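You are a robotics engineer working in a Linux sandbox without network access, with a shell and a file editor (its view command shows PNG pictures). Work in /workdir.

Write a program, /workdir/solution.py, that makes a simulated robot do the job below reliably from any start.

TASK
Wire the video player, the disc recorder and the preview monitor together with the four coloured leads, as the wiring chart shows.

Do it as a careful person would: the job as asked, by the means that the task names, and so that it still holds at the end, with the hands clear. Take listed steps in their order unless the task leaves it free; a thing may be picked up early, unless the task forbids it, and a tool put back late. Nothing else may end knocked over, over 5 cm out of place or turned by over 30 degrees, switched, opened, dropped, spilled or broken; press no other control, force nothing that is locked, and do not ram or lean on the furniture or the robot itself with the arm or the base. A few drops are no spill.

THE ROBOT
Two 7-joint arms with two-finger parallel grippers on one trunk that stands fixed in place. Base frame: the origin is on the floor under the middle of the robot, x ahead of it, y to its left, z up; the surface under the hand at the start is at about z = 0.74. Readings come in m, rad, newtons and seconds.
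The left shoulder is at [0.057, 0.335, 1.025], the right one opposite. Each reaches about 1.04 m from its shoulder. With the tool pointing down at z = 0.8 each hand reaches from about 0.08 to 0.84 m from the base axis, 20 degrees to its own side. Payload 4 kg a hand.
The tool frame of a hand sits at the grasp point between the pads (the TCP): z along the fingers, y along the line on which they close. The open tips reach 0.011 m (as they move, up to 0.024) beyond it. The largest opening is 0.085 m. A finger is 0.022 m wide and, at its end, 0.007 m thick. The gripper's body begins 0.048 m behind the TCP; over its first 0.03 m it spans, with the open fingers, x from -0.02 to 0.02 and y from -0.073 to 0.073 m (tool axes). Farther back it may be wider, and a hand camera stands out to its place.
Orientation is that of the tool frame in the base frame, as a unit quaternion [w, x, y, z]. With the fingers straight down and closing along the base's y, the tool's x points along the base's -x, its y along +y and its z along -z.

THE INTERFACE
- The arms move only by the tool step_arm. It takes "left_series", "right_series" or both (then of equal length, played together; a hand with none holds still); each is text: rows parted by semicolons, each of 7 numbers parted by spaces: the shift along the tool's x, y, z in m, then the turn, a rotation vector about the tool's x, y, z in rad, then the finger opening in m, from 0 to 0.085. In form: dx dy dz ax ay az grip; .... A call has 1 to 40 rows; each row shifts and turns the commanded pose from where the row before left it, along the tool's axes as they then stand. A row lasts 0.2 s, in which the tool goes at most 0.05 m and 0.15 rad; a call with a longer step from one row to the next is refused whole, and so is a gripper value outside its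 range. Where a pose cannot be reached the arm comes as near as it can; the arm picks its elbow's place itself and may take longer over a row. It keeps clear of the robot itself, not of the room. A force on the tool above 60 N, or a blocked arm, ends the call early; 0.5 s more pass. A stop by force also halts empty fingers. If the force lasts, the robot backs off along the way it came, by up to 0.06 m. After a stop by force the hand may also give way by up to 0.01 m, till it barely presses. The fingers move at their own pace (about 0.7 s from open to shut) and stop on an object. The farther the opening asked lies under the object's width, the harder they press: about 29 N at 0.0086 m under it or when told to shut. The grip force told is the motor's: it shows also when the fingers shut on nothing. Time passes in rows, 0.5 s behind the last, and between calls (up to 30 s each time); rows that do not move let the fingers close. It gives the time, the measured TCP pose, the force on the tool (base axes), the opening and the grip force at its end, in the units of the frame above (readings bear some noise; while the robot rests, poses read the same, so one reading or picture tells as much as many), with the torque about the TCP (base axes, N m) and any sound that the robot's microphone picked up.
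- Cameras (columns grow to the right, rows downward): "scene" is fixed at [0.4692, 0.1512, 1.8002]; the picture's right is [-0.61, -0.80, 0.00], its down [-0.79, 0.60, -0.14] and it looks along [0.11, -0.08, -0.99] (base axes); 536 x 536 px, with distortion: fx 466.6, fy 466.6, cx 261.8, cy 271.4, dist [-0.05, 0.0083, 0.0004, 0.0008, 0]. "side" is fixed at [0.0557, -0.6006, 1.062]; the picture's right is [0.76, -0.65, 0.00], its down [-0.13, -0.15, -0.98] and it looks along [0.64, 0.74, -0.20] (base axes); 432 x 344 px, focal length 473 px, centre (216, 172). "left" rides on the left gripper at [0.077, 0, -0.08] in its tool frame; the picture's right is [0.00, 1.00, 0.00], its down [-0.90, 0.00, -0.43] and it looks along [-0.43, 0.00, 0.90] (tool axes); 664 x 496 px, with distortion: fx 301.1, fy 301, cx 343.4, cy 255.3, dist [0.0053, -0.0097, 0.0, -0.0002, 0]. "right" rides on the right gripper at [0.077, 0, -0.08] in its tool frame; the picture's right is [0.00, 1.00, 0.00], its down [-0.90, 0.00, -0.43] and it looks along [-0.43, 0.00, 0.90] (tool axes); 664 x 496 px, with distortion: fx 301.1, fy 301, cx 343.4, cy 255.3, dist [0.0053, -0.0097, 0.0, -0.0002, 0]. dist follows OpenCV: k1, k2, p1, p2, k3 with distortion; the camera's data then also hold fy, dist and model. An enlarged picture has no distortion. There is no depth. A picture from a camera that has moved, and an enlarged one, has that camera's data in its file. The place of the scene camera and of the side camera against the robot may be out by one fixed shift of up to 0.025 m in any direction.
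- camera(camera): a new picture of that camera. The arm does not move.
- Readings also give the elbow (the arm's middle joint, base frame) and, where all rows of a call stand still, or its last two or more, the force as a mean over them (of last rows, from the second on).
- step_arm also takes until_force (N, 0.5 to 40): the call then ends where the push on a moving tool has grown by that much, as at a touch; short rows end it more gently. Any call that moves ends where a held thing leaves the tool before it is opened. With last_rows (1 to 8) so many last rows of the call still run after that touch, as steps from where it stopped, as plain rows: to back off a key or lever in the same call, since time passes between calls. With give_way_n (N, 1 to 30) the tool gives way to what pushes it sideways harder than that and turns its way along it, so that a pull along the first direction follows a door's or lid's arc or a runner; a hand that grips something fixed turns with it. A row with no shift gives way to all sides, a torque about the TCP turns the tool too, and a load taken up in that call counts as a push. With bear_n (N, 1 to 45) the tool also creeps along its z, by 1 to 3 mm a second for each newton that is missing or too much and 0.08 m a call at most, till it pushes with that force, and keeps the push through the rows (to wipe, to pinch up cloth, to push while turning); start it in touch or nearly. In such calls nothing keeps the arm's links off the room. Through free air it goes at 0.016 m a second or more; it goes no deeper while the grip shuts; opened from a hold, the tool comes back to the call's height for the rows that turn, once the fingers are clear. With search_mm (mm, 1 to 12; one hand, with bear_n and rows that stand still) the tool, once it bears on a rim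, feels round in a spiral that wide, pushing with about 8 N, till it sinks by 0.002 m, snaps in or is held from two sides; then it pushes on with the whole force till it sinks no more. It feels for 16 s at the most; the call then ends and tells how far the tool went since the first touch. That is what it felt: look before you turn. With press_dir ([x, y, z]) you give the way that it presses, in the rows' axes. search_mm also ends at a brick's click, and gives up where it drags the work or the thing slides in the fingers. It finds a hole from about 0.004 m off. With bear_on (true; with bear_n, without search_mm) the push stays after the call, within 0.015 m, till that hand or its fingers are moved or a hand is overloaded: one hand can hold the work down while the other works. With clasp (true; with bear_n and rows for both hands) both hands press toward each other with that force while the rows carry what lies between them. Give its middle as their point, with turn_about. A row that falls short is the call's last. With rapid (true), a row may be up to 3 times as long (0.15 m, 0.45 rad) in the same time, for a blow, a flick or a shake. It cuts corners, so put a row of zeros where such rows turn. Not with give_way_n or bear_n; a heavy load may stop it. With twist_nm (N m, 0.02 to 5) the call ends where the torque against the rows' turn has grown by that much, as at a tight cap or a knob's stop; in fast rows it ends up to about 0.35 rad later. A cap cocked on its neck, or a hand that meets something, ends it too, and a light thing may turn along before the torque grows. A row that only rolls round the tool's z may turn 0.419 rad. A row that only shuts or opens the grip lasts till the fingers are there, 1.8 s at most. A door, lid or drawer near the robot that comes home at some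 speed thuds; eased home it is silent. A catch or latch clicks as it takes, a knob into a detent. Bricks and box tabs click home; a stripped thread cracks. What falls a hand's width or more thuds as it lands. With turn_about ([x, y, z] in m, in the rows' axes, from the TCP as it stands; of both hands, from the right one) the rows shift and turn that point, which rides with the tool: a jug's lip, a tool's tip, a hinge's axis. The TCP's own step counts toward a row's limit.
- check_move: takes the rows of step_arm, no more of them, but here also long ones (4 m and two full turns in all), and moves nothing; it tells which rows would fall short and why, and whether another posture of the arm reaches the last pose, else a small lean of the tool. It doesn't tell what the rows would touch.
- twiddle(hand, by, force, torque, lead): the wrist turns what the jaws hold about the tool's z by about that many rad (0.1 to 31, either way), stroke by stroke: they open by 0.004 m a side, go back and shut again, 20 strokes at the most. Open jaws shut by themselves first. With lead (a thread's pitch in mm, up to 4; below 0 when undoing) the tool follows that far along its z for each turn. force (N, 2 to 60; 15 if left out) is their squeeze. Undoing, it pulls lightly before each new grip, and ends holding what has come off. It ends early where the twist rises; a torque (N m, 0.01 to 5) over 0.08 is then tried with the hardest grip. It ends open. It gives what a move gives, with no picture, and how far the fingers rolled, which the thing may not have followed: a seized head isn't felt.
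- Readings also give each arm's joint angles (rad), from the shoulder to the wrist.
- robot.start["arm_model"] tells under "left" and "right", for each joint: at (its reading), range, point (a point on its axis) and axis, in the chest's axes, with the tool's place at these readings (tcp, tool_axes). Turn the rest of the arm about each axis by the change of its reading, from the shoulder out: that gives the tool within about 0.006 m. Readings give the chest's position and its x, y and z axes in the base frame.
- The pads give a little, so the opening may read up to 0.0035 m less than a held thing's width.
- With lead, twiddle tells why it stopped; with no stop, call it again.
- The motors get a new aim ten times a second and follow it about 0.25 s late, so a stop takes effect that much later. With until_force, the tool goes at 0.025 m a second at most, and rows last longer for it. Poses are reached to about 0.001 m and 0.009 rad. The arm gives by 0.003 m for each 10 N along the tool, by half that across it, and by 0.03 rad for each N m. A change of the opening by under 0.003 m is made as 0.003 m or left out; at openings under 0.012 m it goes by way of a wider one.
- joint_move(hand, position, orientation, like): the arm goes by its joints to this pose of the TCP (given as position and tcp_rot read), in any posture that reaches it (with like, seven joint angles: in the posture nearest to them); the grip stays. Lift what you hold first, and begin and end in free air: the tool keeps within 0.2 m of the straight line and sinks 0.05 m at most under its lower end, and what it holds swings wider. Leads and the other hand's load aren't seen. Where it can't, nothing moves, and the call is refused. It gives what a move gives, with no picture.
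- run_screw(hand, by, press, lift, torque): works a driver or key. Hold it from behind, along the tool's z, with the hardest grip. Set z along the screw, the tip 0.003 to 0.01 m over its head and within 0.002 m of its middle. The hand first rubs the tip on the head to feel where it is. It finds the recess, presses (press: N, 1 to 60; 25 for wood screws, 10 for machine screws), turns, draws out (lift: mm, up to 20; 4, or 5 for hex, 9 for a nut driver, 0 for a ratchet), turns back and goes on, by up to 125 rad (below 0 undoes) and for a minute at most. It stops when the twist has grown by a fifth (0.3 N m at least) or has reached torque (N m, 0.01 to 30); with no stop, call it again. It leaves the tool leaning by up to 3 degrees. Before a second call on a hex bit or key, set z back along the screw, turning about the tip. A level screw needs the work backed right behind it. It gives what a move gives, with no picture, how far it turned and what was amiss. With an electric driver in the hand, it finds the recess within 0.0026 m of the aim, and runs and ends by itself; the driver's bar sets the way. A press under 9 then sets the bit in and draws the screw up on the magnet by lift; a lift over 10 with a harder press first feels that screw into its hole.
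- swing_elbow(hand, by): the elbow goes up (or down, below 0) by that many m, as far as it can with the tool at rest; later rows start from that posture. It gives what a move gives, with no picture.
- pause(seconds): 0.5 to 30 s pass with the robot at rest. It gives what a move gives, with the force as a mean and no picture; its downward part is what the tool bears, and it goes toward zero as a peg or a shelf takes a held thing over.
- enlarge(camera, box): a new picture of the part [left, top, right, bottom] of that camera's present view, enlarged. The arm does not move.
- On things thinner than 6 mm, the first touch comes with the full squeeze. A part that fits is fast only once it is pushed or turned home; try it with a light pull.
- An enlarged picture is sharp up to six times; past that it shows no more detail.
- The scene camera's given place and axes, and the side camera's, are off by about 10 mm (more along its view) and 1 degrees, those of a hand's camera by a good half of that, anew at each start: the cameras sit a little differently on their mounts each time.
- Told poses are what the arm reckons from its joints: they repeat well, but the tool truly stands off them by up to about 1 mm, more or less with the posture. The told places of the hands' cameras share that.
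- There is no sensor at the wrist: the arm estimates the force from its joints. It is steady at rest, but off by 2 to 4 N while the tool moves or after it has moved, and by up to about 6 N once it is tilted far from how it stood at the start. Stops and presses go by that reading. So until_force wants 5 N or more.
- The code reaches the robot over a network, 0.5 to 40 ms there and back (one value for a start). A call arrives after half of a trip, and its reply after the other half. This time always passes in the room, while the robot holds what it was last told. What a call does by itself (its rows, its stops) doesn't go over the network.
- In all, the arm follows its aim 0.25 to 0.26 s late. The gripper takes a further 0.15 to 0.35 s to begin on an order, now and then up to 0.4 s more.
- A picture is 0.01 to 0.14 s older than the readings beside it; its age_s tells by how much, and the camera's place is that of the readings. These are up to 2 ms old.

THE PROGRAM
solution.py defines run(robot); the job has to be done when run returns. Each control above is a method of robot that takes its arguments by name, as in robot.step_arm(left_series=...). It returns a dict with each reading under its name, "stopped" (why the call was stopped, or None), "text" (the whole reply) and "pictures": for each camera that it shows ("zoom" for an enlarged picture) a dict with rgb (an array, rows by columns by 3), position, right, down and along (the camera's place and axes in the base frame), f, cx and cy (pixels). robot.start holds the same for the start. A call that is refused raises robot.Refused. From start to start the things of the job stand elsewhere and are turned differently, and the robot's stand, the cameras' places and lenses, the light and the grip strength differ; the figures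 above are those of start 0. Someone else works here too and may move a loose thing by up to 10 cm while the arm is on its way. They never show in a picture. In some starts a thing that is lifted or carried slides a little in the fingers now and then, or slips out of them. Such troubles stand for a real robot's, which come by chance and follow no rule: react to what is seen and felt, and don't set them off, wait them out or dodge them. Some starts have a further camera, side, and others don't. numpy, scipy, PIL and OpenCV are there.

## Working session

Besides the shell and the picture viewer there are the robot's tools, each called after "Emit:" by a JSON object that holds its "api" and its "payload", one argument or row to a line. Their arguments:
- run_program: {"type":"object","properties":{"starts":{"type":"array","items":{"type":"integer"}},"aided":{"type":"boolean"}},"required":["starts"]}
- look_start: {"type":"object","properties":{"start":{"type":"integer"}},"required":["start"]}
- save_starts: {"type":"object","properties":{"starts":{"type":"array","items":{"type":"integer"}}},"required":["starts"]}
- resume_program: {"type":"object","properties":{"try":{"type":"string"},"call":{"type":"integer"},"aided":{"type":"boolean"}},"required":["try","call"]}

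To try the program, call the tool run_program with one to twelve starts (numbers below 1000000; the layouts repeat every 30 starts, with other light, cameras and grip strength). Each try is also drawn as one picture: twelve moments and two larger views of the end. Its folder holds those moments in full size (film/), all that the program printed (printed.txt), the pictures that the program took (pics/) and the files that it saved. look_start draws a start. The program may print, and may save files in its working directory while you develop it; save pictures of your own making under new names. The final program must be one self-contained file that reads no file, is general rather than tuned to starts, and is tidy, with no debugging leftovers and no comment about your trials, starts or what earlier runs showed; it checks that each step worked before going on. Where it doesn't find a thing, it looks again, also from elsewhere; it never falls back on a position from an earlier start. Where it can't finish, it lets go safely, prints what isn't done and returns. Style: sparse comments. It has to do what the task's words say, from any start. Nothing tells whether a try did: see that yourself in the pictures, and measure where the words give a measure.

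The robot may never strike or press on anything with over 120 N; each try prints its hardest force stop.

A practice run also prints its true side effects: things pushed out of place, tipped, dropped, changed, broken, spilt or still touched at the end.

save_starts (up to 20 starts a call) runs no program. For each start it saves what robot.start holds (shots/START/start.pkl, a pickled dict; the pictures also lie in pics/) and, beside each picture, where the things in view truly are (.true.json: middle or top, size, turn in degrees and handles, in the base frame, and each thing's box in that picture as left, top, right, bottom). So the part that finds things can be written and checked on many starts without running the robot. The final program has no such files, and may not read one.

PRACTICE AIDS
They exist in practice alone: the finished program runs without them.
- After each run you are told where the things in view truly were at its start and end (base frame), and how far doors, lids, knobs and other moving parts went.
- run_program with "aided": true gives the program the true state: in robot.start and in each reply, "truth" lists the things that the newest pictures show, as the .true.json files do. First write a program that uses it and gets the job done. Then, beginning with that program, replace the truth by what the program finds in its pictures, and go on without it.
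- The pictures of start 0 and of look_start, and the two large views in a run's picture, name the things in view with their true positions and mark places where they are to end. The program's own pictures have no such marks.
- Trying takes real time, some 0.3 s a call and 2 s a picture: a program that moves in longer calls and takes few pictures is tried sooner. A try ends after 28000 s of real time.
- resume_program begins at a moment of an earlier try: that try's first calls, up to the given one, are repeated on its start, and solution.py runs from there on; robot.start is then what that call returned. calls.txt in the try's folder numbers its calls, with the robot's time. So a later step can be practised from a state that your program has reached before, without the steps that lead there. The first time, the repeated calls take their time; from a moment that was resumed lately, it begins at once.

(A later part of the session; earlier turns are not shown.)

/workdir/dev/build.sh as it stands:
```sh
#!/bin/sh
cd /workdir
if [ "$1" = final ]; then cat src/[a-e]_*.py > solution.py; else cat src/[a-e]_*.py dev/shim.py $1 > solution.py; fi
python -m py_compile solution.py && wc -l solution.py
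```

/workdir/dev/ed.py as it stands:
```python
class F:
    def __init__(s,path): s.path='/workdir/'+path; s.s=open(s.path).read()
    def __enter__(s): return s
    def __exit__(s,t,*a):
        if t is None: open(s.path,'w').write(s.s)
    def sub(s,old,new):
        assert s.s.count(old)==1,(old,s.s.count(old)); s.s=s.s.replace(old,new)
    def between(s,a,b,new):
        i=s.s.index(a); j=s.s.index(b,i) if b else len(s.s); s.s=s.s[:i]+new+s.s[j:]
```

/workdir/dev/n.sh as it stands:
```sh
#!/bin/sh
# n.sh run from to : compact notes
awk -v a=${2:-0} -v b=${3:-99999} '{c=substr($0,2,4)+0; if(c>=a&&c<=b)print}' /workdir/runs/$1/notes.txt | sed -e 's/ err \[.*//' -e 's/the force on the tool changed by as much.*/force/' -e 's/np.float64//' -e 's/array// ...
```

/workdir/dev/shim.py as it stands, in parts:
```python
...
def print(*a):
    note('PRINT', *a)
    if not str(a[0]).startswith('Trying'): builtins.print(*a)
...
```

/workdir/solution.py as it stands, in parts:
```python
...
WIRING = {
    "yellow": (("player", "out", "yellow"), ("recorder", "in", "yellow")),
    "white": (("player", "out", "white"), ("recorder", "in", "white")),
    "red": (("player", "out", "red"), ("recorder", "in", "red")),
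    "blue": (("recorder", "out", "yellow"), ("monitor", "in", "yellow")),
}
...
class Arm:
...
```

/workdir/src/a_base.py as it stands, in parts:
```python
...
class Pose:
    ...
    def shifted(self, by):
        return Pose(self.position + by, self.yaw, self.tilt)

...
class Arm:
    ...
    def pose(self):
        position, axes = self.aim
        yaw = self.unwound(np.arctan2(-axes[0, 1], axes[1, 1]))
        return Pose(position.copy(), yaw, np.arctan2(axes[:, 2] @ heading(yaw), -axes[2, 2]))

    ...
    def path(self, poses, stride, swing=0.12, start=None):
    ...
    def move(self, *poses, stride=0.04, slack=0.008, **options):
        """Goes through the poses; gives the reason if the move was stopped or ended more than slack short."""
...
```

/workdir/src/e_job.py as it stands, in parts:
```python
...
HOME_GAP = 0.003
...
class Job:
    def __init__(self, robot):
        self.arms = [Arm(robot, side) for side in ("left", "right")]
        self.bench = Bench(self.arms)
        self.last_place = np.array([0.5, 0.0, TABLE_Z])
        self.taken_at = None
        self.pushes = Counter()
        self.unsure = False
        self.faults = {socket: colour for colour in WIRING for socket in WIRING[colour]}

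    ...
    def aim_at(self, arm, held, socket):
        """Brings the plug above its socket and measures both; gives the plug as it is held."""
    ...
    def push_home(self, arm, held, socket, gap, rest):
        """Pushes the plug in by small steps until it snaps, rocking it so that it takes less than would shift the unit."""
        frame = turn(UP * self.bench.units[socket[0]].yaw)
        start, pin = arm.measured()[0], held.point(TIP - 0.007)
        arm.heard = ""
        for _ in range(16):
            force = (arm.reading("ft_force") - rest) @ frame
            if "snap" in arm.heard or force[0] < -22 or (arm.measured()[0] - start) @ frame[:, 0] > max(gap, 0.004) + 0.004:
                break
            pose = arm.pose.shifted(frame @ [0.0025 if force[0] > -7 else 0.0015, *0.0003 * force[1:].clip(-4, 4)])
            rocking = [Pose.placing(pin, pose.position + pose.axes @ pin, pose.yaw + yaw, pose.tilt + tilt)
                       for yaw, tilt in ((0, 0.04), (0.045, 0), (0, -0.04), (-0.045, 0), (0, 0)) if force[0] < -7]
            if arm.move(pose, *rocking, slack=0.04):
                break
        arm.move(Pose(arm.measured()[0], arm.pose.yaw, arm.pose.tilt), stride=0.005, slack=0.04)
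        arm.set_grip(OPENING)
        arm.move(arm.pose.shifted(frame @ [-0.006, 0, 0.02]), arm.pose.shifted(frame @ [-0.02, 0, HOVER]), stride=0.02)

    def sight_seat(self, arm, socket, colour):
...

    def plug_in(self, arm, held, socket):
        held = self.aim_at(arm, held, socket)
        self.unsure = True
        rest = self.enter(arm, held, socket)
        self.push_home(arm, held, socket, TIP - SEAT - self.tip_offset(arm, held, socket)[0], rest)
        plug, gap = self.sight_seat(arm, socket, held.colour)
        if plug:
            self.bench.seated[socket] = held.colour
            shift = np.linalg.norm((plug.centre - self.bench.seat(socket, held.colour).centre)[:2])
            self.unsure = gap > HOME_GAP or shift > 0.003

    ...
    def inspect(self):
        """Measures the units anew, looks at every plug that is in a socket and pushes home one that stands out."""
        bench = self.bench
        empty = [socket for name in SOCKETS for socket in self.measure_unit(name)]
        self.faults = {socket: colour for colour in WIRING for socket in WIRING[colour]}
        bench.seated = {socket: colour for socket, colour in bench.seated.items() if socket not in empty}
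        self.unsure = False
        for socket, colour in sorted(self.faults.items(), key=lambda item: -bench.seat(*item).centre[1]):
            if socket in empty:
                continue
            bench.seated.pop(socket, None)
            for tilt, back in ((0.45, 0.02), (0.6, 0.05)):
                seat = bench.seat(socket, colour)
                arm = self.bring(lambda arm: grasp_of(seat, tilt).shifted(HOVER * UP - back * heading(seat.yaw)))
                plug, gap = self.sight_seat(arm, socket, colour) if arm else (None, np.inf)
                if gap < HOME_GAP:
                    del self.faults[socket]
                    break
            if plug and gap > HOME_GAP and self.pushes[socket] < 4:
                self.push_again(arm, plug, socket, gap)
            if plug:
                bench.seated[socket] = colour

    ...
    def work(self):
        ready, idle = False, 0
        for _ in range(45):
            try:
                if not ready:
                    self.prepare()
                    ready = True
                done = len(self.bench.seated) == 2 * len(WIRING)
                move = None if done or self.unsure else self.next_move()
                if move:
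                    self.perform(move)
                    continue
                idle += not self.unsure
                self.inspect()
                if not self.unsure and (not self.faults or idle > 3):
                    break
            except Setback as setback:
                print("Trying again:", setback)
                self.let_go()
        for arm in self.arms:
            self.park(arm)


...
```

View /workdir/runs/025_start7/film.png

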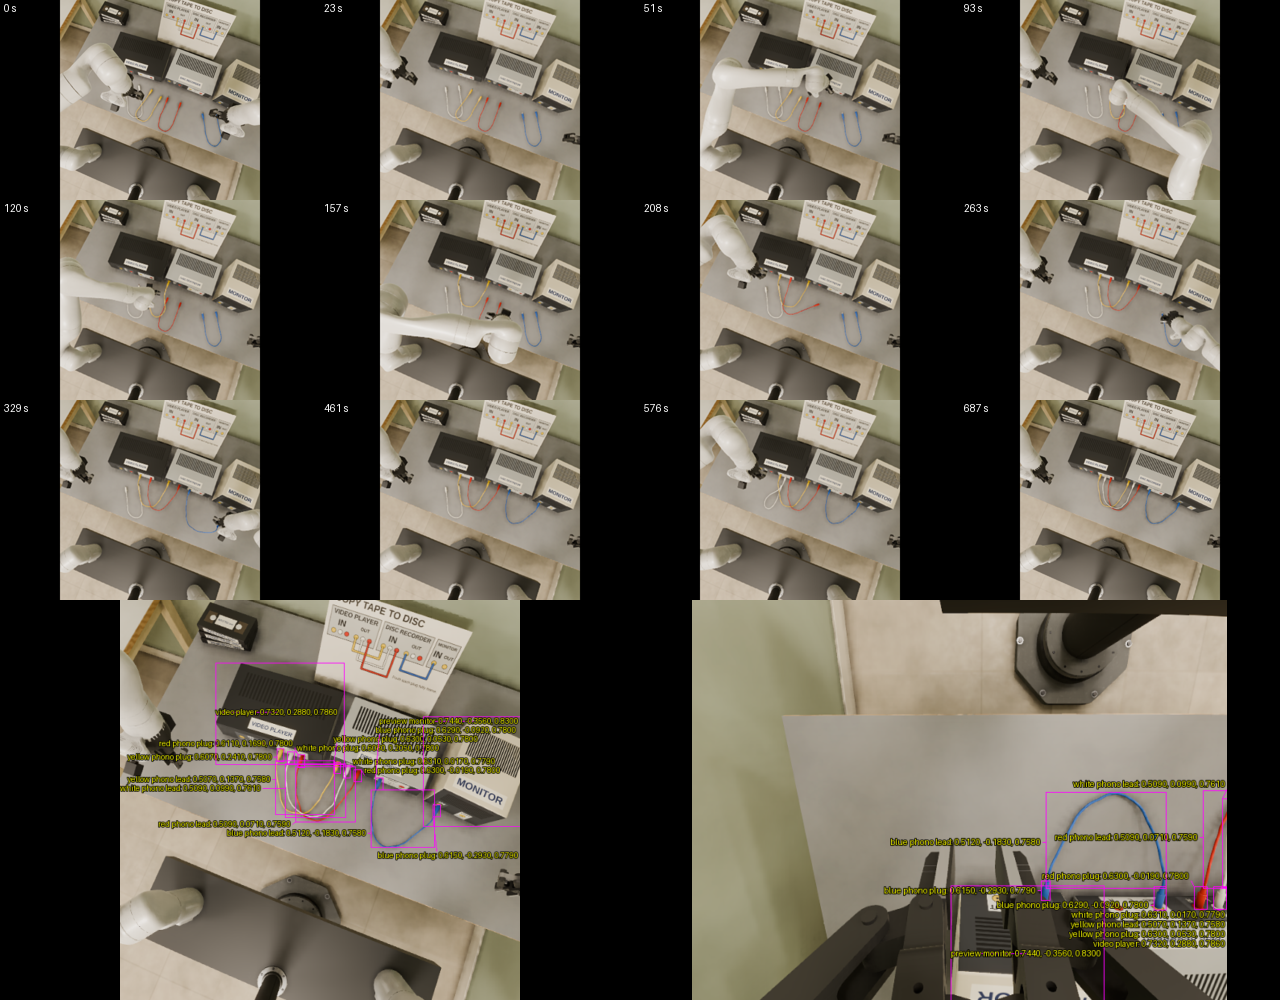

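```bash
cd /workdir; dev/n.sh 025_start7 255 330 200; echo; dev/n.sh 025_start12 205 281 200 | grep -v "gap player"; echo; dev/n.sh 025_start29 320 460 200| grep -v "gap player"
```

```text
[255 323s] picked c [-0. 0. 25.2] tilt 28.3 yaw 0.0 w 12.4 F 28.9 [0. 0. 0.] q 1.00/2
[258 329s] held c [ 0.2 0.4 25.5] tilt 28.3 yaw -0.2 w 12.4 q 0.90/1
[260 334s] unit monitor 2 rings; moved [ 0.3 0.2 -0.1] 0.0 z 779.3 miss 0.0
[261 334s] held c [ 0.2 0.4 25.6] tilt 28.3 yaw -0.4 w 12.4 q 0.95/1
[266 340s] enter [-5. 0.4 0.2] [ 6.8 -0. -1.8] F [-7.8 -0.8 1. ]
[283 375s] push 7.2 0.8/9r 1.3/8r 2.0/9r 3.0/9r 3.9/11r 4.8/12r 6.8/12r 7.6/12r 8.9/14r 9.6/13r 10.8/14r 10.9/16r 11.1/18r 12.4/18r NO SNAP
[284 375s] gap monitor in yellow 4.1 [-2.2 1.9 -0.2] q 1.00/1
[284 375s] INSPECT unsure
[286 392s] posture right True
[289 397s] unit player 4 rings; moved [ 0.5 1.4 -0.1] -0.1 z 779.1 miss 0.1
[292 400s] unit recorder 3 rings; moved [-1. 0.4 0.5] -0.0 z 779.7 miss 0.1
[295 402s] unit monitor 1 rings; moved [-0.1 1.5 0.5] -0.0 z 779.8 miss 0.1
[299 407s] gap player out yellow 0.8 [-0.2 -1.3 -0.1] q 0.99/1
[302 409s] gap player out red 0.8 [-0.1 -1.2 -0.1] q 1.00/1
[305 411s] gap recorder in yellow 1.6 [-0.1 -1. -0. ] q 1.00/1
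[308 412s] gap recorder in red 0.1 [ 1.2 -1. 0.1] q 0.98/1
[311 414s] gap recorder out yellow 0.4 [ 0.9 -2. -0. ] q 1.00/1
[315 420s] gap monitor in yellow 4.0 [-2.3 0.2 -0.3] q 1.00/1
[318 422s] gap monitor in yellow 4.2 [-2.4 0. -0.4] q 1.00/1
[329 436s] push 4.2 0.2/4 0.6/8 3.0/5r* SNAP
[329 436s] INSPECT unsure

[205 261s] picked c [-4. 0. 24.7] tilt 22.1 yaw -0.0 w 12.5 F 27.4 [-0. -1. -0.] q 1.00/2
[208 274s] held c [-4.4 -0. 24.6] tilt 22.1 yaw 0.1 w 12.5 q 0.76/1
[210 278s] unit player 1 rings; moved [-0.1 0.2 -0.2] -0.0 z 779.9 miss 0.0
[211 278s] held c [-3.1 -0.1 24.6] tilt 22.0 yaw -0.0 w 12.5 q 0.78/1
[216 285s] enter [-9.7 -0.2 0.5] [ 3. -0.3 -1.1] F [-6.1 2.3 -1.1]
[233 312s] push 11.0 0.6/8 3.4/8r 3.8/10r 4.4/13r 4.9/12r 6.0/12r 7.2/16r 8.5/16r 9.7/16r 10.8/16r 12.0/16r 13.0/16r 14.8/17r 16.1/15r NO SNAP
[234 312s] INSPECT unsure
[238 316s] unit player 3 rings; moved [ 0.1 -0.5 -0.4] -0.0 z 779.5 miss 0.0
[241 318s] unit recorder 4 rings; moved [-1.8 -0.8 1.1] 0.1 z 780.9 miss 0.2
[245 324s] unit monitor 2 rings; moved [-0.2 -0.1 -0.1] 0.0 z 779.2 miss 0.1
[274 355s] push 7.8 0.1/4 0.3/8 1.3/9r 2.2/10r 2.9/10r 4.2/12r 5.3/10r 9.5/5r* SNAP
[277 356s] gap recorder in yellow 1.1 [0. 0.8 0. ] q 0.99/1
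[280 358s] gap recorder in white 0.2 [0.5 0.8 0. ] q 0.98/1
[280 358s] INSPECT unsure

[324 418s] picked c [ 0.2 0. 25.4] tilt 28.2 yaw 0.0 w 12.5 F 25.4 [1. 2. 0.] q 1.00/2
[327 425s] held c [-0.9 1.2 25.4] tilt 28.3 yaw 0.3 w 12.5 q 0.80/1
[329 429s] unit player 1 rings; moved [-0.2 -0.1 0.3] 0.0 z 779.5 miss 0.1
[330 429s] held c [-1. 1.2 25.6] tilt 28.3 yaw 0.4 w 12.5 q 0.80/1
[335 435s] enter [-5.5 -0.1 -0.3] [ 8.1 1.1 -0.3] F [-5.1 1.8 1.6]
[351 465s] push 5.9 0.5/8 1.3/8r 1.7/10r 2.1/11r 2.6/13r 3.4/16r 4.0/16r 5.1/18r 7.1/16r 8.5/16r 9.5/18r 9.7/21r 10.1/21r NO SNAP
[352 465s] INSPECT unsure
[355 467s] unit player 3 rings; moved [ 0.3 -0.4 -0.5] 0.0 z 779.0 miss 0.1
[358 470s] unit recorder 3 rings; moved [-1.1 0.2 1. ] 0.1 z 780.1 miss 0.2
[361 472s] unit monitor 1 rings; moved [-0.2 0.2 0.5] 0.0 z 779.6 miss 0.1
[393 517s] push 6.0 0.1/4 0.2/9 1.0/7r 1.6/10r 2.2/10r 2.8/12r 3.5/13r 4.3/15r 5.0/14r 5.8/16r 6.5/18r 6.9/20r 7.2/22r 8.2/20r 8.9/23r NO SNAP
[399 520s] gap recorder in yellow 0.1 [1. 0.9 0.1] q 0.98/1
[402 521s] gap recorder in red -0.0 [0.4 0.7 0. ] q 0.97/1
[405 523s] gap recorder out yellow 0.4 [-0.3 -0.2 -0.2] q 0.99/1
[408 525s] gap monitor in yellow 0.5 [-0.2 -0.2 -0. ] q 0.99/1
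[408 525s] INSPECT unsure
[411 529s] unit player 3 rings; moved [ 1.8 -0.8 0.1] 0.3 z 779.1 miss 0.1
[414 532s] unit recorder 3 rings; moved [-0.2 0. -0.1] -0.0 z 780.0 miss 0.2
[417 534s] unit monitor 1 rings; moved [ 0.3 -0.3 0.1] 0.0 z 779.7 miss 0.1
[443 568s] push 5.9 0.0/4 0.2/8 0.7/8r 1.2/10r 1.7/11r 2.4/13r 3.0/16r 3.6/16r 8.0/10r* SNAP
[449 571s] gap recorder in yellow 0.1 [0.7 0.6 0.1] q 0.99/1
[453 574s] gap recorder in red -0.1 [0.2 0.7 0. ] q 0.98/1
[456 576s] gap recorder out yellow 0.4 [ 0.2 -0.4 -0.1] q 1.00/1
[459 578s] gap monitor in yellow 0.4 [-1.2 0.2 -0.1] q 1.00/1
[459 578s] INSPECT unsure
```

```bash
cd /workdir; dev/n.sh 025_start12 233 300 200 | grep "gap player"; dev/n.sh 025_start29 350 500 200| grep "gap player"; python - <<'E'
import re,glob,numpy as np
g=[]
for f in glob.glob('runs/02[45]_*/notes.txt'):
    L=open(f).read().splitlines()
    for a,b in zip(L,L[1:]):
        if ' push ' in a and 'gap' in b and 'NO SNAP' not in a:
            last=a.split()[-2]; m=re.search(r'gap \w+ \w+ \w+ (\S+)',b)
            g.append((float(m.group(1)),float(re.search(r'/(\d+)',last).group(1)),'r' in last))
g=np.array(g); print(len(g), np.percentile(g[:,0],[0,10,50,90,100]), np.corrcoef(g.T)[0])
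E
```

```text
[234 312s] gap player out red 6.8 [-6.2 0.1 -0.6] q 1.00/1
[249 330s] gap player out yellow 1.6 [-0.7 0.6 -0.2] q 1.00/1
[252 331s] gap player out white 1.7 [-1.3 0.5 -0.1] q 0.86/1
[255 332s] gap player out red 7.2 [-5.9 0.9 -0.6] q 1.00/1
[258 334s] gap player out red 7.8 [-6.2 0.7 -1. ] q 1.00/1
[294 375s] gap player out yellow 1.5 [-1.4 0.4 -0.3] q 1.00/1
[297 376s] gap player out white 1.6 [-1.6 0.4 -0.1] q 0.85/9
[300 378s] gap player out red 1.1 [-1.7 0.2 -0.3] q 1.00/1
[352 465s] gap player out white 5.4 [-4.6 -0.1 -0.5] q 0.89/1
[364 476s] gap player out yellow 0.6 [ 0.1 -0.1 -0.1] q 1.00/1
[367 477s] gap player out white 5.5 [-4.4 0.3 -0.4] q 0.88/1
[370 479s] gap player out white 6.0 [-4.4 0.3 -0.6] q 0.88/1
[396 518s] gap player out red 0.7 [ 2.7 -0.7 0.2] q 1.00/1
[420 538s] gap player out yellow 0.5 [-0.1 -0.4 -0.1] q 1.00/1
[423 540s] gap player out white 5.5 [-4.5 0.2 -0.4] q 0.88/1
[426 542s] gap player out white 5.9 [-4.4 0.1 -0.7] q 0.78/9
[446 569s] gap player out red 0.6 [ 0.4 -0.3 -0. ] q 1.00/1
[471 593s] gap player out yellow 0.6 [ 0.4 -0.3 -0. ] q 1.00/1
[474 594s] gap player out white 1.1 [ 0.1 0.1 -0. ] q 0.87/1
[477 596s] gap player out red 0.5 [ 0.6 0.1 -0. ] q 1.00/1
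95 [-0.3 -0.1  0.7  1.8  2.4] [ 1.         -0.19085054  0.12302951]
```

```bash
cd /workdir; cat > /tmp/e1.py <<'E'
import sys; sys.path.insert(0,'dev')
from ed import F
with F('src/e_job.py') as f:
    f.sub('''            if arm.move(pose, *rocking, slack=0.04):
                break
''','''            if arm.move(pose, *rocking, slack=0.04):
                break
        if "snap" in arm.heard:
            self.snapped.add(socket)
            arm.move(arm.pose.shifted(np.interp(-force[0], (5, 11), (0.004, 0)) * frame[:, 0]), slack=0.04)
''')
    f.sub('''        self.pushes = Counter()
''','''        self.pushes = Counter()
        self.snapped = set()
''')
E
python /tmp/e1.py; dev/build.sh
```

```text
1491 solution.py
```

Emit:
{"api": "run_program", "payload": {
  "starts": [16,17,19,20,21,22],
  "aided": true
}}

```text
start 16: the program ran to its end; ended at 478 s after 385 calls; force stops 0; side effects: none; picture: runs/026_start16/film.png
truly, at the start (base frame, m): white phono lead middle [0.402, 0.143, 0.742]; white phono plug middle [0.501, 0.224, 0.746], turned -71.0 degrees; white phono plug middle [0.53, 0.14, 0.746], turned -71.0 degrees; yellow phono lead middle [0.442, 0.031, 0.743]; yellow phono plug middle [0.555, 0.091, 0.746], turned -83.0 degrees; yellow phono plug middle [0.567, 0.002, 0.746], turned -83.0 degrees; red phono lead middle [0.499, -0.148, 0.743]; red phono plug middle [0.619, -0.111, 0.746], turned -100.0 degrees; red phono plug middle [0.619, -0.203, 0.746], turned -93.0 degrees; blue phono lead middle [0.432, -0.149, 0.744]; blue phono plug middle [0.562, -0.154, 0.746], turned -110.0 degrees; blue phono plug middle [0.527, -0.231, 0.746], turned -110.0 degrees; video player middle [0.811, 0.226, 0.786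], turned -90.0 degrees; preview monitor middle [0.795, -0.405, 0.83], turned -91.0 degrees
truly, at the end (base frame, m): white phono lead middle [0.578, 0.05, 0.76]; white phono plug middle [0.683, 0.149, 0.78], turned -89.0 degrees; white phono plug middle [0.697, -0.036, 0.78], turned -90.0 degrees; yellow phono lead middle [0.578, 0.086, 0.758]; yellow phono plug middle [0.683, 0.185, 0.78], turned -89.0 degrees; yellow phono plug middle [0.697, 0.0, 0.78], turned -90.0 degrees; red phono lead middle [0.579, 0.013, 0.757]; red phono plug middle [0.684, 0.113, 0.78], turned -89.0 degrees; red phono plug middle [0.697, -0.072, 0.78], turned -90.0 degrees; blue phono lead middle [0.573, -0.237, 0.759]; blue phono plug middle [0.697, -0.145, 0.78], turned -90.0 degrees; blue phono plug middle [0.662, -0.353, 0.78], turned -90.0 degrees; preview monitor middle [0.795, -0.405, 0.83], turned -91.0 degrees
All four leads are plugged in.

start 17: the program ran to its end; ended at 443 s after 367 calls; force stops 0; side effects: none; picture: runs/026_start17/film.png
truly, at the start (base frame, m): white phono lead middle [0.331, 0.286, 0.741]; white phono plug middle [0.458, 0.269, 0.746], turned -119.0 degrees; white phono plug middle [0.415, 0.19, 0.746], turned -117.0 degrees; yellow phono lead middle [0.47, 0.288, 0.743]; yellow phono plug middle [0.592, 0.327, 0.746], turned -93.0 degrees; yellow phono plug middle [0.588, 0.237, 0.746], turned -93.0 degrees; red phono lead middle [0.45, 0.0, 0.743]; red phono plug middle [0.546, 0.085, 0.746], turned -69.0 degrees; red phono plug middle [0.578, 0.001, 0.746], turned -69.0 degrees; blue phono lead middle [0.415, -0.157, 0.743]; blue phono plug middle [0.537, -0.118, 0.746], turned -93.0 degrees; blue phono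 plug middle [0.533, -0.207, 0.746], turned -93.0 degrees
truly, at the end (base frame, m): white phono lead middle [0.545, 0.207, 0.759]; white phono plug middle [0.642, 0.318, 0.78], turned -93.0 degrees; white phono plug middle [0.664, 0.11, 0.78], turned -90.0 degrees; yellow phono lead middle [0.546, 0.25, 0.757]; yellow phono plug middle [0.643, 0.354, 0.78], turned -92.0 degrees; yellow phono plug middle [0.663, 0.146, 0.78], turned -89.0 degrees; red phono lead middle [0.544, 0.176, 0.759]; red phono plug middle [0.64, 0.283, 0.78], turned -93.0 degrees; red phono plug middle [0.664, 0.074, 0.78], turned -89.0 degrees; blue phono lead middle [0.556, -0.086, 0.759]; blue phono plug middle [0.665, 0.001, 0.78], turned -89.0 degrees; blue phono plug middle [0.67, -0.192, 0.779], turned -108.0 degrees; video player middle [0.773, 0.389, 0.786], turned -93.0 degrees; preview monitor middle [0.782, -0.28, 0.83], turned -108.0 degrees
All four leads are plugged in.

start 19: the program ran to its end; ended at 591 s after 473 calls; force stops 0; side effects: none; picture: runs/026_start19/film.png
truly, at the start (base frame, m): white phono lead middle [0.44, 0.166, 0.743]; white phono plug middle [0.53, 0.238, 0.746], turned -81.0 degrees; white phono plug middle [0.581, 0.152, 0.746], turned -79.0 degrees; yellow phono lead middle [0.436, 0.152, 0.744]; yellow phono plug middle [0.557, 0.199, 0.746], turned -88.0 degrees; yellow phono plug middle [0.556, 0.108, 0.746], turned -89.0 degrees; red phono lead middle [0.423, -0.019, 0.743]; red phono plug middle [0.55, 0.002, 0.746], turned -101.0 degrees; red phono plug middle [0.532, -0.086, 0.746], turned -101.0 degrees; blue phono lead middle [0.519, -0.259, 0.743]; blue phono plug middle [0.634, -0.204, 0.746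], turned -85.0 degrees; blue phono plug middle [0.642, -0.294, 0.746], turned -85.0 degrees; video player middle [0.761, 0.361, 0.786], turned -83.0 degrees
truly, at the end (base frame, m): white phono lead middle [0.543, 0.162, 0.758]; white phono plug middle [0.643, 0.271, 0.78], turned -83.0 degrees; white phono plug middle [0.662, 0.072, 0.78], turned -90.0 degrees; yellow phono lead middle [0.541, 0.192, 0.758]; yellow phono plug middle [0.639, 0.307, 0.78], turned -83.0 degrees; yellow phono plug middle [0.662, 0.108, 0.78], turned -90.0 degrees; red phono lead middle [0.543, 0.137, 0.761]; red phono plug middle [0.647, 0.235, 0.78], turned -83.0 degrees; red phono plug middle [0.66, 0.036, 0.78], turned -90.0 degrees; blue phono lead middle [0.585, -0.156, 0.758]; blue phono plug middle [0.662, -0.037, 0.78], turned -90.0 degrees; blue phono plug middle [0.72, -0.243, 0.78], turned -91.0 degrees; video player middle [0.761, 0.361, 0.786], turned -83.0 degrees
All four leads are plugged in.

start 20: the program ran to its end; ended at 479 s after 378 calls; force stops 0; side effects: none; picture: runs/026_start20/film.png
truly, at the start (base frame, m): white phono lead middle [0.476, 0.211, 0.743]; white phono plug middle [0.556, 0.309, 0.746], turned -57.0 degrees; white phono plug middle [0.605, 0.233, 0.746], turned -57.0 degrees; yellow phono lead middle [0.39, 0.074, 0.743]; yellow phono plug middle [0.486, 0.16, 0.746], turned -69.0 degrees; yellow phono plug middle [0.518, 0.076, 0.746], turned -69.0 degrees; red phono lead middle [0.473, -0.069, 0.743]; red phono plug middle [0.587, -0.01, 0.746], turned -83.0 degrees; red phono plug middle [0.598, -0.099, 0.746], turned -83.0 degrees; blue phono lead middle [0.399, -0.135, 0.744]; blue phono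 plug middle [0.522, -0.098, 0.746], turned -93.0 degrees; blue phono plug middle [0.517, -0.187, 0.746], turned -93.0 degrees; video player middle [0.789, 0.345, 0.786], turned -91.0 degrees; preview monitor middle [0.752, -0.333, 0.83], turned -110.0 degrees; disc recorder middle [0.767, -0.021, 0.779], turned -96.0 degrees
truly, at the end (base frame, m): white phono lead middle [0.546, 0.184, 0.759]; white phono plug middle [0.661, 0.27, 0.78], turned -91.0 degrees; white phono plug middle [0.654, 0.081, 0.78], turned -96.0 degrees; yellow phono lead middle [0.547, 0.219, 0.76]; yellow phono plug middle [0.661, 0.306, 0.78], turned -90.0 degrees; yellow phono plug middle [0.658, 0.116, 0.78], turned -96.0 degrees; red phono lead middle [0.544, 0.145, 0.758]; red phono plug middle [0.66, 0.234, 0.78], turned -91.0 degrees; red phono plug middle [0.65, 0.045, 0.78], turned -96.0 degrees; blue phono lead middle [0.535, -0.12, 0.759]; blue phono plug middle [0.643, -0.028, 0.78], turned -96.0 degrees; blue phono plug middle [0.643, -0.241, 0.78], turned -110.0 degrees; preview monitor middle [0.752, -0.333, 0.83], turned -110.0 degrees
All four leads are plugged in.

start 21: the program ran to its end; ended at 502 s after 416 calls; force stops 0; side effects: none; picture: runs/026_start21/film.png
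truly, at the start (base frame, m): white phono lead middle [0.403, 0.175, 0.742]; white phono plug middle [0.534, 0.182, 0.746], turned -106.0 degrees; white phono plug middle [0.503, 0.097, 0.747], turned -107.0 degrees; yellow phono lead middle [0.494, 0.087, 0.743]; yellow phono plug middle [0.615, 0.131, 0.746], turned -91.0 degrees; yellow phono plug middle [0.614, 0.041, 0.746], turned -91.0 degrees; red phono lead middle [0.524, -0.08, 0.743]; red phono plug middle [0.625, -0.001, 0.746], turned -72.0 degrees; red phono plug middle [0.652, -0.086, 0.746], turned -72.0 degrees; blue phono lead middle [0.489, -0.22, 0.743]; blue phono plug middle [0.592, -0.145, 0.746], turned -74.0 degrees; blue phono plug middle [0.617, -0.231, 0.746], turned -74.0 degrees; preview monitor middle [0.823, -0.349, 0.83], turned -93.0 degrees
truly, at the end (base frame, m): white phono lead middle [0.579, 0.108, 0.759]; white phono plug middle [0.686, 0.197, 0.78], turned -83.0 degrees; white phono plug middle [0.697, 0.014, 0.779], turned -90.0 degrees; yellow phono lead middle [0.579, 0.123, 0.758]; yellow phono plug middle [0.682, 0.233, 0.78], turned -83.0 degrees; yellow phono plug middle [0.697, 0.05, 0.78], turned -90.0 degrees; red phono lead middle [0.581, 0.064, 0.759]; red phono plug middle [0.691, 0.162, 0.78], turned -83.0 degrees; red phono plug middle [0.697, -0.022, 0.78], turned -90.0 degrees; blue phono lead middle [0.584, -0.192, 0.759]; blue phono plug middle [0.697, -0.095, 0.78], turned -90.0 degrees; blue phono plug middle [0.693, -0.291, 0.78], turned -94.0 degrees
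All four leads are plugged in.

start 22: the program ran to its end; ended at 671 s after 513 calls; force stops 0; side effects: none; picture: runs/026_start22/film.png
truly, at the start (base frame, m): white phono lead middle [0.418, 0.133, 0.743]; white phono plug middle [0.528, 0.198, 0.746], turned -80.0 degrees; white phono plug middle [0.544, 0.11, 0.746], turned -80.0 degrees; yellow phono lead middle [0.476, -0.084, 0.745]; yellow phono plug middle [0.569, -0.001, 0.746], turned -68.0 degrees; yellow phono plug middle [0.605, -0.077, 0.746], turned -68.0 degrees; red phono lead middle [0.533, -0.065, 0.743]; red phono plug middle [0.659, -0.039, 0.746], turned -98.0 degrees; red phono plug middle [0.646, -0.128, 0.746], turned -98.0 degrees; blue phono lead middle [0.524, -0.238, 0.743]; blue phono plug middle [0.648, -0.206, 0.746], turned -96.0 degrees; blue phono plug middle [0.638, -0.296, 0.746], turned -96.0 degrees; preview monitor middle [0.796, -0.454, 0.83], turned -89.0 degrees; disc recorder middle [0.82, -0.175, 0.779], turned -90.0 degrees
truly, at the end (base frame, m): white phono lead middle [0.59, 0.025, 0.757]; white phono plug middle [0.697, 0.122, 0.78], turned -92.0 degrees; white phono plug middle [0.697, -0.086, 0.78], turned -90.0 degrees; yellow phono lead middle [0.588, 0.058, 0.761]; yellow phono plug middle [0.699, 0.158, 0.78], turned -92.0 degrees; yellow phono plug middle [0.697, -0.05, 0.78], turned -89.0 degrees; red phono lead middle [0.589, -0.014, 0.756]; red phono plug middle [0.696, 0.086, 0.78], turned -92.0 degrees; red phono plug middle [0.697, -0.122, 0.78], turned -90.0 degrees; blue phono lead middle [0.573, -0.29, 0.758]; blue phono plug middle [0.697, -0.195, 0.78], turned -90.0 degrees; blue phono plug middle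 [0.662, -0.406, 0.78], turned -89.0 degrees; preview monitor middle [0.796, -0.454, 0.83], turned -89.0 degrees
All four leads are plugged in.
```

```bash
cd /workdir; cat > dev/s.sh <<'E'
#!/bin/sh
cd /workdir
for d in runs/$1_*; do echo == $(basename $d); dev/n.sh $(basename $d) 0 9999 ${2:-150} | grep -E "PRINT|FEEL|NO SNAP|INSPECT|END|drag|relay|stopped|REFUSED|LOW" | grep -v "All four"; done
E
chmod +x dev/s.sh; dev/s.sh 026;  python - <<'E'
import re,glob,numpy as np
for pat in ('02[45]','026'):
  g=[]
  for f in glob.glob(f'runs/{pat}_*/notes.txt'):
    L=open(f).read().splitlines()
    for a,b in zip(L,L[1:]):
        if ' push ' in a and 'gap' in b and 'NO SNAP' not in a:
            last=a.split()[-2]; m=re.search(r'gap \w+ \w+ \w+ (\S+) \[ *(\S+)',b)
            g.append((float(m.group(1)),float(re.search(r'/(-?\d+)',last).group(1)),float(m.group(2))))
  g=np.array(g); print(len(g), np.percentile(g,[0,10,50,90,100],axis=0).T)
E
dev/n.sh 026_start16 0 999 | grep -E "push|gap" | head -16
```

```text
== 026_start16
[271 340s] MOVE right blue [ 0.49 -0.04] 4.0 tilt 2.9 -> ('drag', ([ 0.45, -0.17]), (48.5)) cost 3.33
[349 443s] INSPECT 
[385 478s] END seated 8 real 457s
== 026_start17
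[332 414s] INSPECT 
[367 443s] END seated 8 real 418s
== 026_start19
[288 364s] MOVE right yellow [0.45 0.14] 54.0 tilt 2.9 -> ('drag', ([0.52, 0.03]), (72.4)) cost 5.23
[358 457s] MOVE right red [0.56 0.02] 19.8 tilt 2.9 -> ('drag', ([0.47, 0.04]), (-9.6)) cost 3.26
[365 467s] step_arm stopped: stopped in row 6 (right hand): force
[395 498s] MOVE left red [0.55 0.07] -27.0 tilt 2.9 -> ('drag', ([0.42, 0.05]), (-7.4)) cost 3.31
[435 556s] INSPECT 
[473 591s] END seated 8 real 508s
== 026_start20
[139 167s] MOVE right yellow [0.44 0.14] 22.0 tilt 2.9 -> ('drag', ([0.39, 0.07]), (44.4)) cost 4.44
[342 447s] INSPECT 
[378 479s] END seated 8 real 441s
== 026_start21
[201 234s] MOVE left white [0.5 0.17] -66.0 tilt 2.9 -> ('drag', ([0.43, 0.22]), (132.6)) cost 4.53
[334 402s] MOVE right white [0.46 0.14] -85.0 tilt 5.0 -> ('relay', ([ 0.52, -0.03]), (-45.7)) cost 1.33
[380 472s] INSPECT 
[416 502s] END seated 8 real 450s
== 026_start22
[331 419s] MOVE right yellow [0.5 0.05] -61.0 tilt 2.9 -> ('drag', ([0.53, 0.09]), (-69.6)) cost 6.50
[346 440s] MOVE right yellow [0.51 0.07] -57.0 tilt 2.9 -> ('drag', ([0.54, 0.11]), (-72.9)) cost 6.59
[361 463s] MOVE right yellow [0.5 0.09] -64.0 tilt 2.9 -> ('drag', ([0.53, 0.13]), (-75.7)) cost 6.68
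[376 486s] MOVE right yellow [0.5 0.09] -63.0 tilt 2.9 -> ('drag', ([0.5 , 0.14]), (-70.7)) cost 8.51
[391 508s] MOVE right yellow [0.52 0.08] -70.0 tilt 2.9 -> ('drag', ([0.48, 0.21]), (-75.6)) cost 6.87
[398 518s] PRINT Trying again: the fingers shut on 0.4 mm instead of the yellow lead
[405 528s] MOVE right yellow [0.52 0.08] -66.0 tilt 2.9 -> ('drag', ([0.47, 0.2 ]), (-72.0)) cost 8.64
[412 537s] PRINT Trying again: the fingers shut on 0.4 mm instead of the yellow lead
[419 547s] MOVE right yellow [0.5 0.11] -62.0 tilt 2.9 -> ('drag', ([0.48, 0.16]), (-70.1)) cost 6.47
[434 570s] MOVE right yellow [0.5 0.1] -66.0 tilt 2.9 -> ('drag', ([0.42, 0.15]), (-44.1)) cost 9.15
[476 637s] INSPECT 
[513 671s] END seated 8 real 569s
95 [[-0.3 -0.1  0.7  1.8  2.4]
 [ 3.   5.   7.   8.6 10. ]
 [-2.2 -1.7 -0.4  0.3  0.8]]
48 [[-0.5  -0.1   0.4   0.83  1.  ]
 [ 9.   10.   11.   12.3  15.  ]
 [-2.2  -0.93 -0.35  0.43  1.1 ]]
[ 91 106s] push 7.0 0.9/5 1.7/9 2.4/9r 3.3/9r 6.9/6r* 7.4/11* SNAP
[ 92 106s] gap recorder in yellow 0.3 [-0. 0.1 0. ] q 1.00/1
[128 159s] push 6.7 0.5/6 1.7/10 2.5/9r 3.3/11r 5.6/8r 8.1/5r* 8.3/11* SNAP
[129 159s] gap recorder in white -0.1 [ 0.1 -0.3 0.1] q 1.00/1
[163 206s] push 8.4 3.1/2r 3.6/9 4.4/8r 5.0/10r 8.8/5r* 9.2/12* SNAP
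[164 206s] gap player out yellow 0.3 [-0.1 -0. -0.1] q 0.98/1
[197 247s] push 6.2 0.8/5 1.8/8 2.8/8r 4.8/6r 7.2/7* 7.2/11* SNAP
[198 247s] gap player out white -0.1 [-0.6 -0.4 0.4] q 0.84/9
[233 296s] push 7.6 1.9/5 2.6/7 3.4/6r 3.5/11 4.8/12r 8.9/7r* 9.0/10* SNAP
[234 296s] gap player out red 1.0 [-0.9 -0.3 -0.2] q 1.00/1
[266 338s] push 8.3 3.0/1 4.2/5 5.2/8 6.1/6r 6.2/11 10.4/7r* 10.6/12* SNAP
[267 338s] gap recorder in red 0.2 [ 0.5 0.6 -0. ] q 1.00/1
[311 395s] push 9.8 3.1/5 3.5/9 5.0/8r 6.0/8r 6.9/10r 10.4/7r* 11.2/10* SNAP
[312 395s] gap recorder out yellow 0.1 [ 0. -0.3 -0.1] q 1.00/1
[348 443s] push 7.9 0.8/5 1.8/9 3.1/9r 4.1/8r 5.5/9r 7.8/6r 8.0/11 10.9/9r* 11.0/12* SNAP
[349 443s] gap monitor in yellow 0.9 [-0.2 0.1 -0.1] q 1.00/1
```

```bash
cd /workdir; dev/n.sh 026_start22 290 476 170 | grep -E "survey|MOVE|picked"; cat dev/t_plan.py | head -50; python dev/t_plan.py 1.3 026_start22:331 026_start22:361 026_start22:391 026_start22:419
```

```text
[295 376s] survey 5 views: y(0.60,-0.10,-55,c2.1) w(0.54,0.20,70)
[296 376s] MOVE left white [0.54 0.2 ] 70.0 tilt 22.0 -> ('player', 'out', 'white') cost 6.37
[302 384s] picked c [-2.8 0. 23.3] tilt 21.8 yaw -0.0 w 12.4 F 43.8 [ 1. -1. -1.] q 1.00/2
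[330 419s] survey 2 views: y(0.60,-0.08,-55,c2.1)
[331 419s] MOVE right yellow [0.5 0.05] -61.0 tilt 2.9 -> ('drag', ([0.53, 0.09]), (-69.6)) cost 6.50
[337 426s] picked c [-1.3 0. 18.7] tilt 2.7 yaw -0.0 w 3.2 F 43.3 [ 1. 1. -0.] 
[344 438s] survey 1 views: y(0.60,-0.07,-65,c2.0)
[346 440s] MOVE right yellow [0.51 0.07] -57.0 tilt 2.9 -> ('drag', ([0.54, 0.11]), (-72.9)) cost 6.59
[352 449s] picked c [-0.8 0. 18.8] tilt 2.8 yaw -0.0 w 3.2 F 43.9 [ 0. -0. 0.] 
[359 460s] survey 1 views: y(0.58,-0.05,-70,c2.0,w0.2)
[361 463s] MOVE right yellow [0.5 0.09] -64.0 tilt 2.9 -> ('drag', ([0.53, 0.13]), (-75.7)) cost 6.68
[367 472s] picked c [-1.8 0. 19. ] tilt 2.8 yaw 0.0 w 3.2 F 43.9 [-2. -0. 2.] 
[374 483s] survey 1 views: y(0.57,-0.04,-65,c2.0,w0.5)
[376 486s] MOVE right yellow [0.5 0.09] -63.0 tilt 2.9 -> ('drag', ([0.5 , 0.14]), (-70.7)) cost 8.51
[382 494s] picked c [-1.7 0. 19.9] tilt 2.9 yaw -0.0 w 2.3 F 43.7 [-1. 1. 1.] 
[389 505s] survey 1 views: y(0.53,-0.00,-90,c2.9,w1.0)
[391 508s] MOVE right yellow [0.52 0.08] -70.0 tilt 2.9 -> ('drag', ([0.48, 0.21]), (-75.6)) cost 6.87
[403 525s] survey 1 views: y(0.53,-0.00,-90,c4.0,w1.0)
[405 528s] MOVE right yellow [0.52 0.08] -66.0 tilt 2.9 -> ('drag', ([0.47, 0.2 ]), (-72.0)) cost 8.64
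[417 544s] survey 1 views: y(0.54,-0.00,-90,c4.0,w1.0)
[419 547s] MOVE right yellow [0.5 0.11] -62.0 tilt 2.9 -> ('drag', ([0.48, 0.16]), (-70.1)) cost 6.47
[425 556s] picked c [-0.8 0. 20.4] tilt 3.0 yaw 0.0 w 2.7 F 43.9 [0. 1. 2.] 
[432 567s] survey 1 views: y(0.54,0.04,-60,c2.4,w1.0)
[434 570s] MOVE right yellow [0.5 0.1] -66.0 tilt 2.9 -> ('drag', ([0.42, 0.15]), (-44.1)) cost 9.15
[440 578s] picked c [-1.5 0. 21.5] tilt 2.7 yaw -0.0 w 2.1 F 43.9 [ 0. -2. 1.] 
[447 592s] survey 1 views: y(0.46,0.08,-80)
[449 594s] MOVE right yellow [0.46 0.08] -80.0 tilt 22.0 -> ('recorder', 'in', 'yellow') cost 0.40
[455 603s] picked c [-1.2 0. 26.9] tilt 21.9 yaw 0.0 w 12.0 F 43.7 [ 1. -0. 0.] q 1.00/2
# t_plan.py scale run:call ... : replays the choice after the survey that ended at that call
import sys,time; sys.path.insert(0,'/workdir/dev')
from t_mask import *
class FakeArm(Arm):
    def __init__(s,side):
        s.side=side; s.sign=1 if side=='left' else -1; s.shoulder=np.array([0.057,0.335*s.sign,1.025])
def surveys(V):
    out=[];cur=[]
    for v in V:
        if v.log['tag']=='survey': cur.append(v)
        elif cur: out.append(cur); cur=[]
    return out+([cur] if cur else [])
def sketch(b,plans,S,moves):
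    r=b.units['recorder']; P=lambda p:(((p-r.origin)@turn(UP*r.yaw))[...,1::-1]*-700+[400,40]).astype(np.int32)
    im=np.full((300,700,3),70,np.uint8); T=lambda p:tuple(map(int,P(p)))
    for u in b.units.values(): cv2.fillConvexPoly(im,cv2.convexHull(P(u.corners())),(20,20,20))
    for p in plans:
        for c,pts in p.points.items():
            q=P(pts); q=q[(q>=0).all(1)&(q<[700,300]).all(1)]; im[q[:,1],q[:,0]]=COL[c]
    for c in COL:
        e=[b.seat(k,c) for k in WIRING[c] if k in b.seated]
        if e and len(e:=e+[s.plug for s in S if s.plug.colour==c])==2:
            for q in P(course(*e))[::3]: cv2.circle(im,tuple(map(int,q)),1,tuple(int(x*.7) for x in COL[c]),-1)
    for s in S:
        cv2.arrowedLine(im,T(s.plug.centre),T(s.plug.point(0.03)),(0,255,0) if s.distinct else (255,0,255),1)
        t=''.join(f"{c[0]}{v:.1f}" for c,v in s.pinning.items() if v); k=sum(s.crowding.values())
        cv2.putText(im,t+(f" c{k:.1f}" if k>.3 else ''),T(s.plug.point(0.035)),0,0.4,(0,255,255),1)
    for m in moves[:1]: cv2.arrowedLine(im,T(m.grasp.position),T(m.release.position),(255,128,0) if m.by_cord else (0,255,255),1,tipLength=0.08)
    im[0]=im[:,0]=0; return im
if __name__=='__main__':
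    ims=[]
    for a in sys.argv[2:]:
        run,*calls=a.split(':'); L,V=load('runs/'+run)
        for G in surveys(V):
            if calls and not any(G[0].log['call']<=int(c)<=G[-1].log['call'] for c in calls): continue
            if calls: G=[v for v in G if v.log['call']<=max(int(c) for c in calls if int(c)<=G[-1].log['call'])][-9:]
            b=bench_of(G[0]); b.arms=[FakeArm('left'),FakeArm('right')]; t=time.time()
            plans=[Plan(v,b.hidden()) for v in G[:9]]
            S=[s for c in COL if b.open_sockets(c) for _,s in b.sightings(c,plans,True)]; t1=time.time()
            M=list(islice(b.moves(S,plans),1)); im=sketch(b,plans,S,M)
            cv2.putText(im,f"{run[4:]} {G[-1].log['call']} n{len(plans)} {t1-t:.1f}s {time.time()-t1:.1f}s "+(f"{M[0].cost:.1f} {M[0].arm.side}" if M else ''),(5,292),0,0.5,(255,0,255),1); ims.append(im)
    mont(ims[:16],2,'dev/v.png',float(sys.argv[1]))Traceback (most recent call last):
  File "/workdir/dev/t_plan.py", line 42, in <module>
    mont(ims[:16],2,'dev/v.png',float(sys.argv[1]))
    ~~~~^^^^^^^^^^^^^^^^^^^^^^^^^^^^^^^^^^^^^^^^^^^
  File "/workdir/dev/mont.py", line 3, in mont
    h=max(i.shape[0] for i in ims); w=max(i.shape[1] for i in ims)
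ValueError: max() iterable argument is empty
```

View /workdir/dev/v.png

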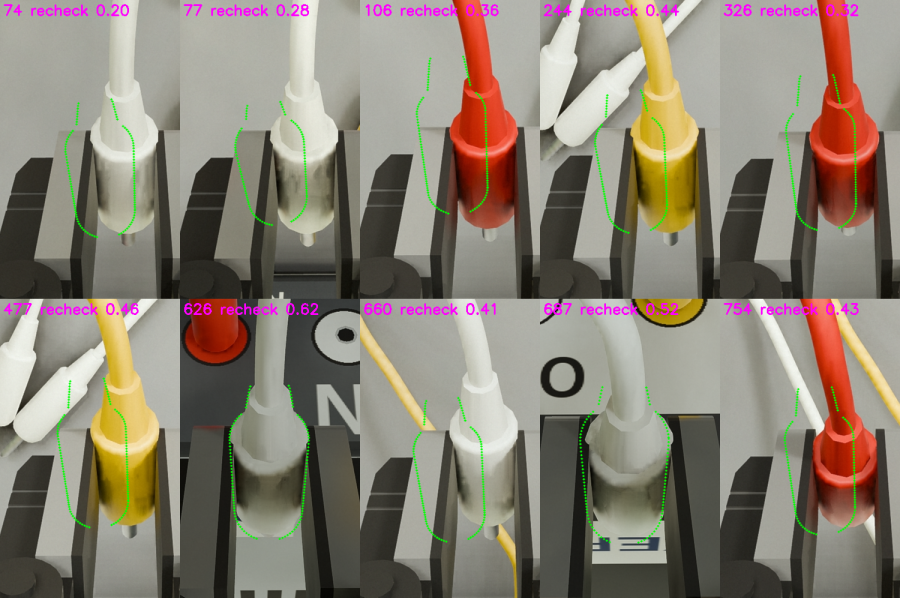

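```bash
cd /workdir; python dev/t_plan.py 0.9 026_start22:295:330:344:359:374:389:417:432
```

```text
(no output)
```

View /workdir/dev/v.png

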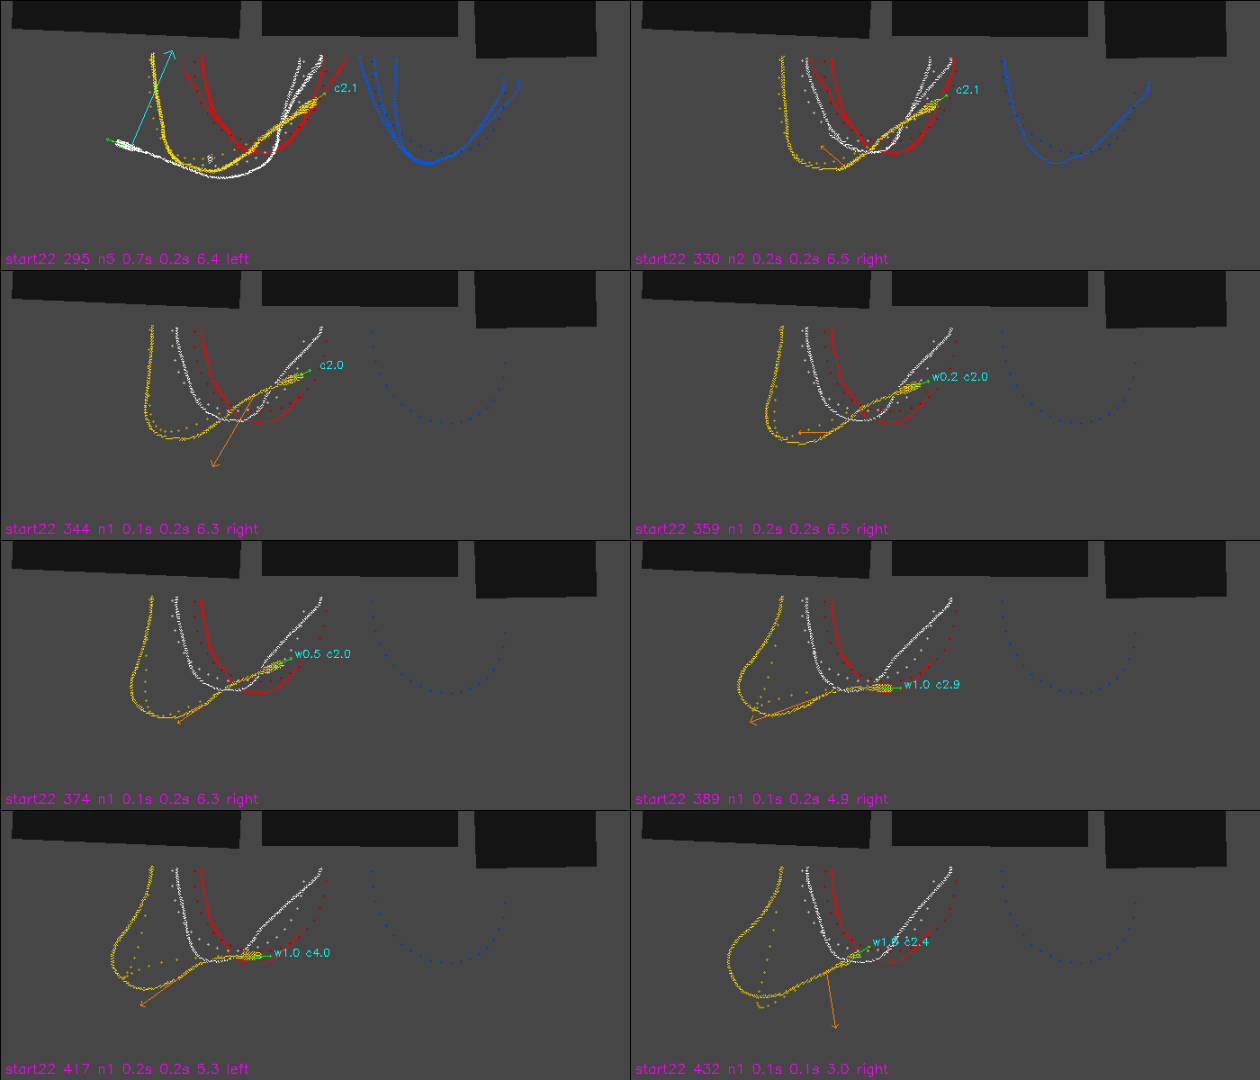

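```bash
cd /workdir; cat > /tmp/e2.py <<'E'
import sys; sys.path.insert(0,'dev')
from ed import F
with F('src/e_job.py') as f:
    f.sub('''        self.arms = [Arm(robot, side) for side in ("left", "right")]
''','''        self.robot = robot
        self.arms = [Arm(robot, side) for side in ("left", "right")]
''')
    f.sub('''    def plug_in(self, arm, held, socket):
        held = self.aim_at(arm, held, socket)
        self.unsure = True
''','''    def is_home(self, socket, gap):
        return gap < (HOME_GAP if socket in self.snapped else HOME_GAP / 2)

    def plug_in(self, arm, held, socket):
        held = self.aim_at(arm, held, socket)
        self.unsure = True
        self.snapped.discard(socket)
''')
    f.sub('self.unsure = gap > HOME_GAP or shift > 0.003','self.unsure = shift > 0.003 or not self.is_home(socket, gap)')
    f.sub('''                if gap < HOME_GAP:
                    del''','''                if self.is_home(socket, gap):
                    del''')
    f.sub('if plug and gap > HOME_GAP and self.pushes[socket] < 4:','if plug and socket in self.faults and self.pushes[socket] < 4:')
    f.sub('for _ in range(45):','for rounds_left in range(60, 0, -1):')
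    f.sub('done = len(self.bench.seated) == 2 * len(WIRING)\n','done = len(self.bench.seated) == 2 * len(WIRING) or rounds_left < 4\n')
    f.sub('except Setback as setback:','except (Setback, self.robot.Refused) as setback:')
E
python /tmp/e2.py; dev/build.sh; awk 'length>120{print FILENAME": "FNR": "length}' src/*.py; python -m pyflakes solution.py 2>/dev/null | head
```

```text
1496 solution.py
src/c_plugs.py: 107: 122
src/c_plugs.py: 202: 127
src/e_job.py: 76: 122
src/e_job.py: 291: 123
src/e_job.py: 297: 124
```

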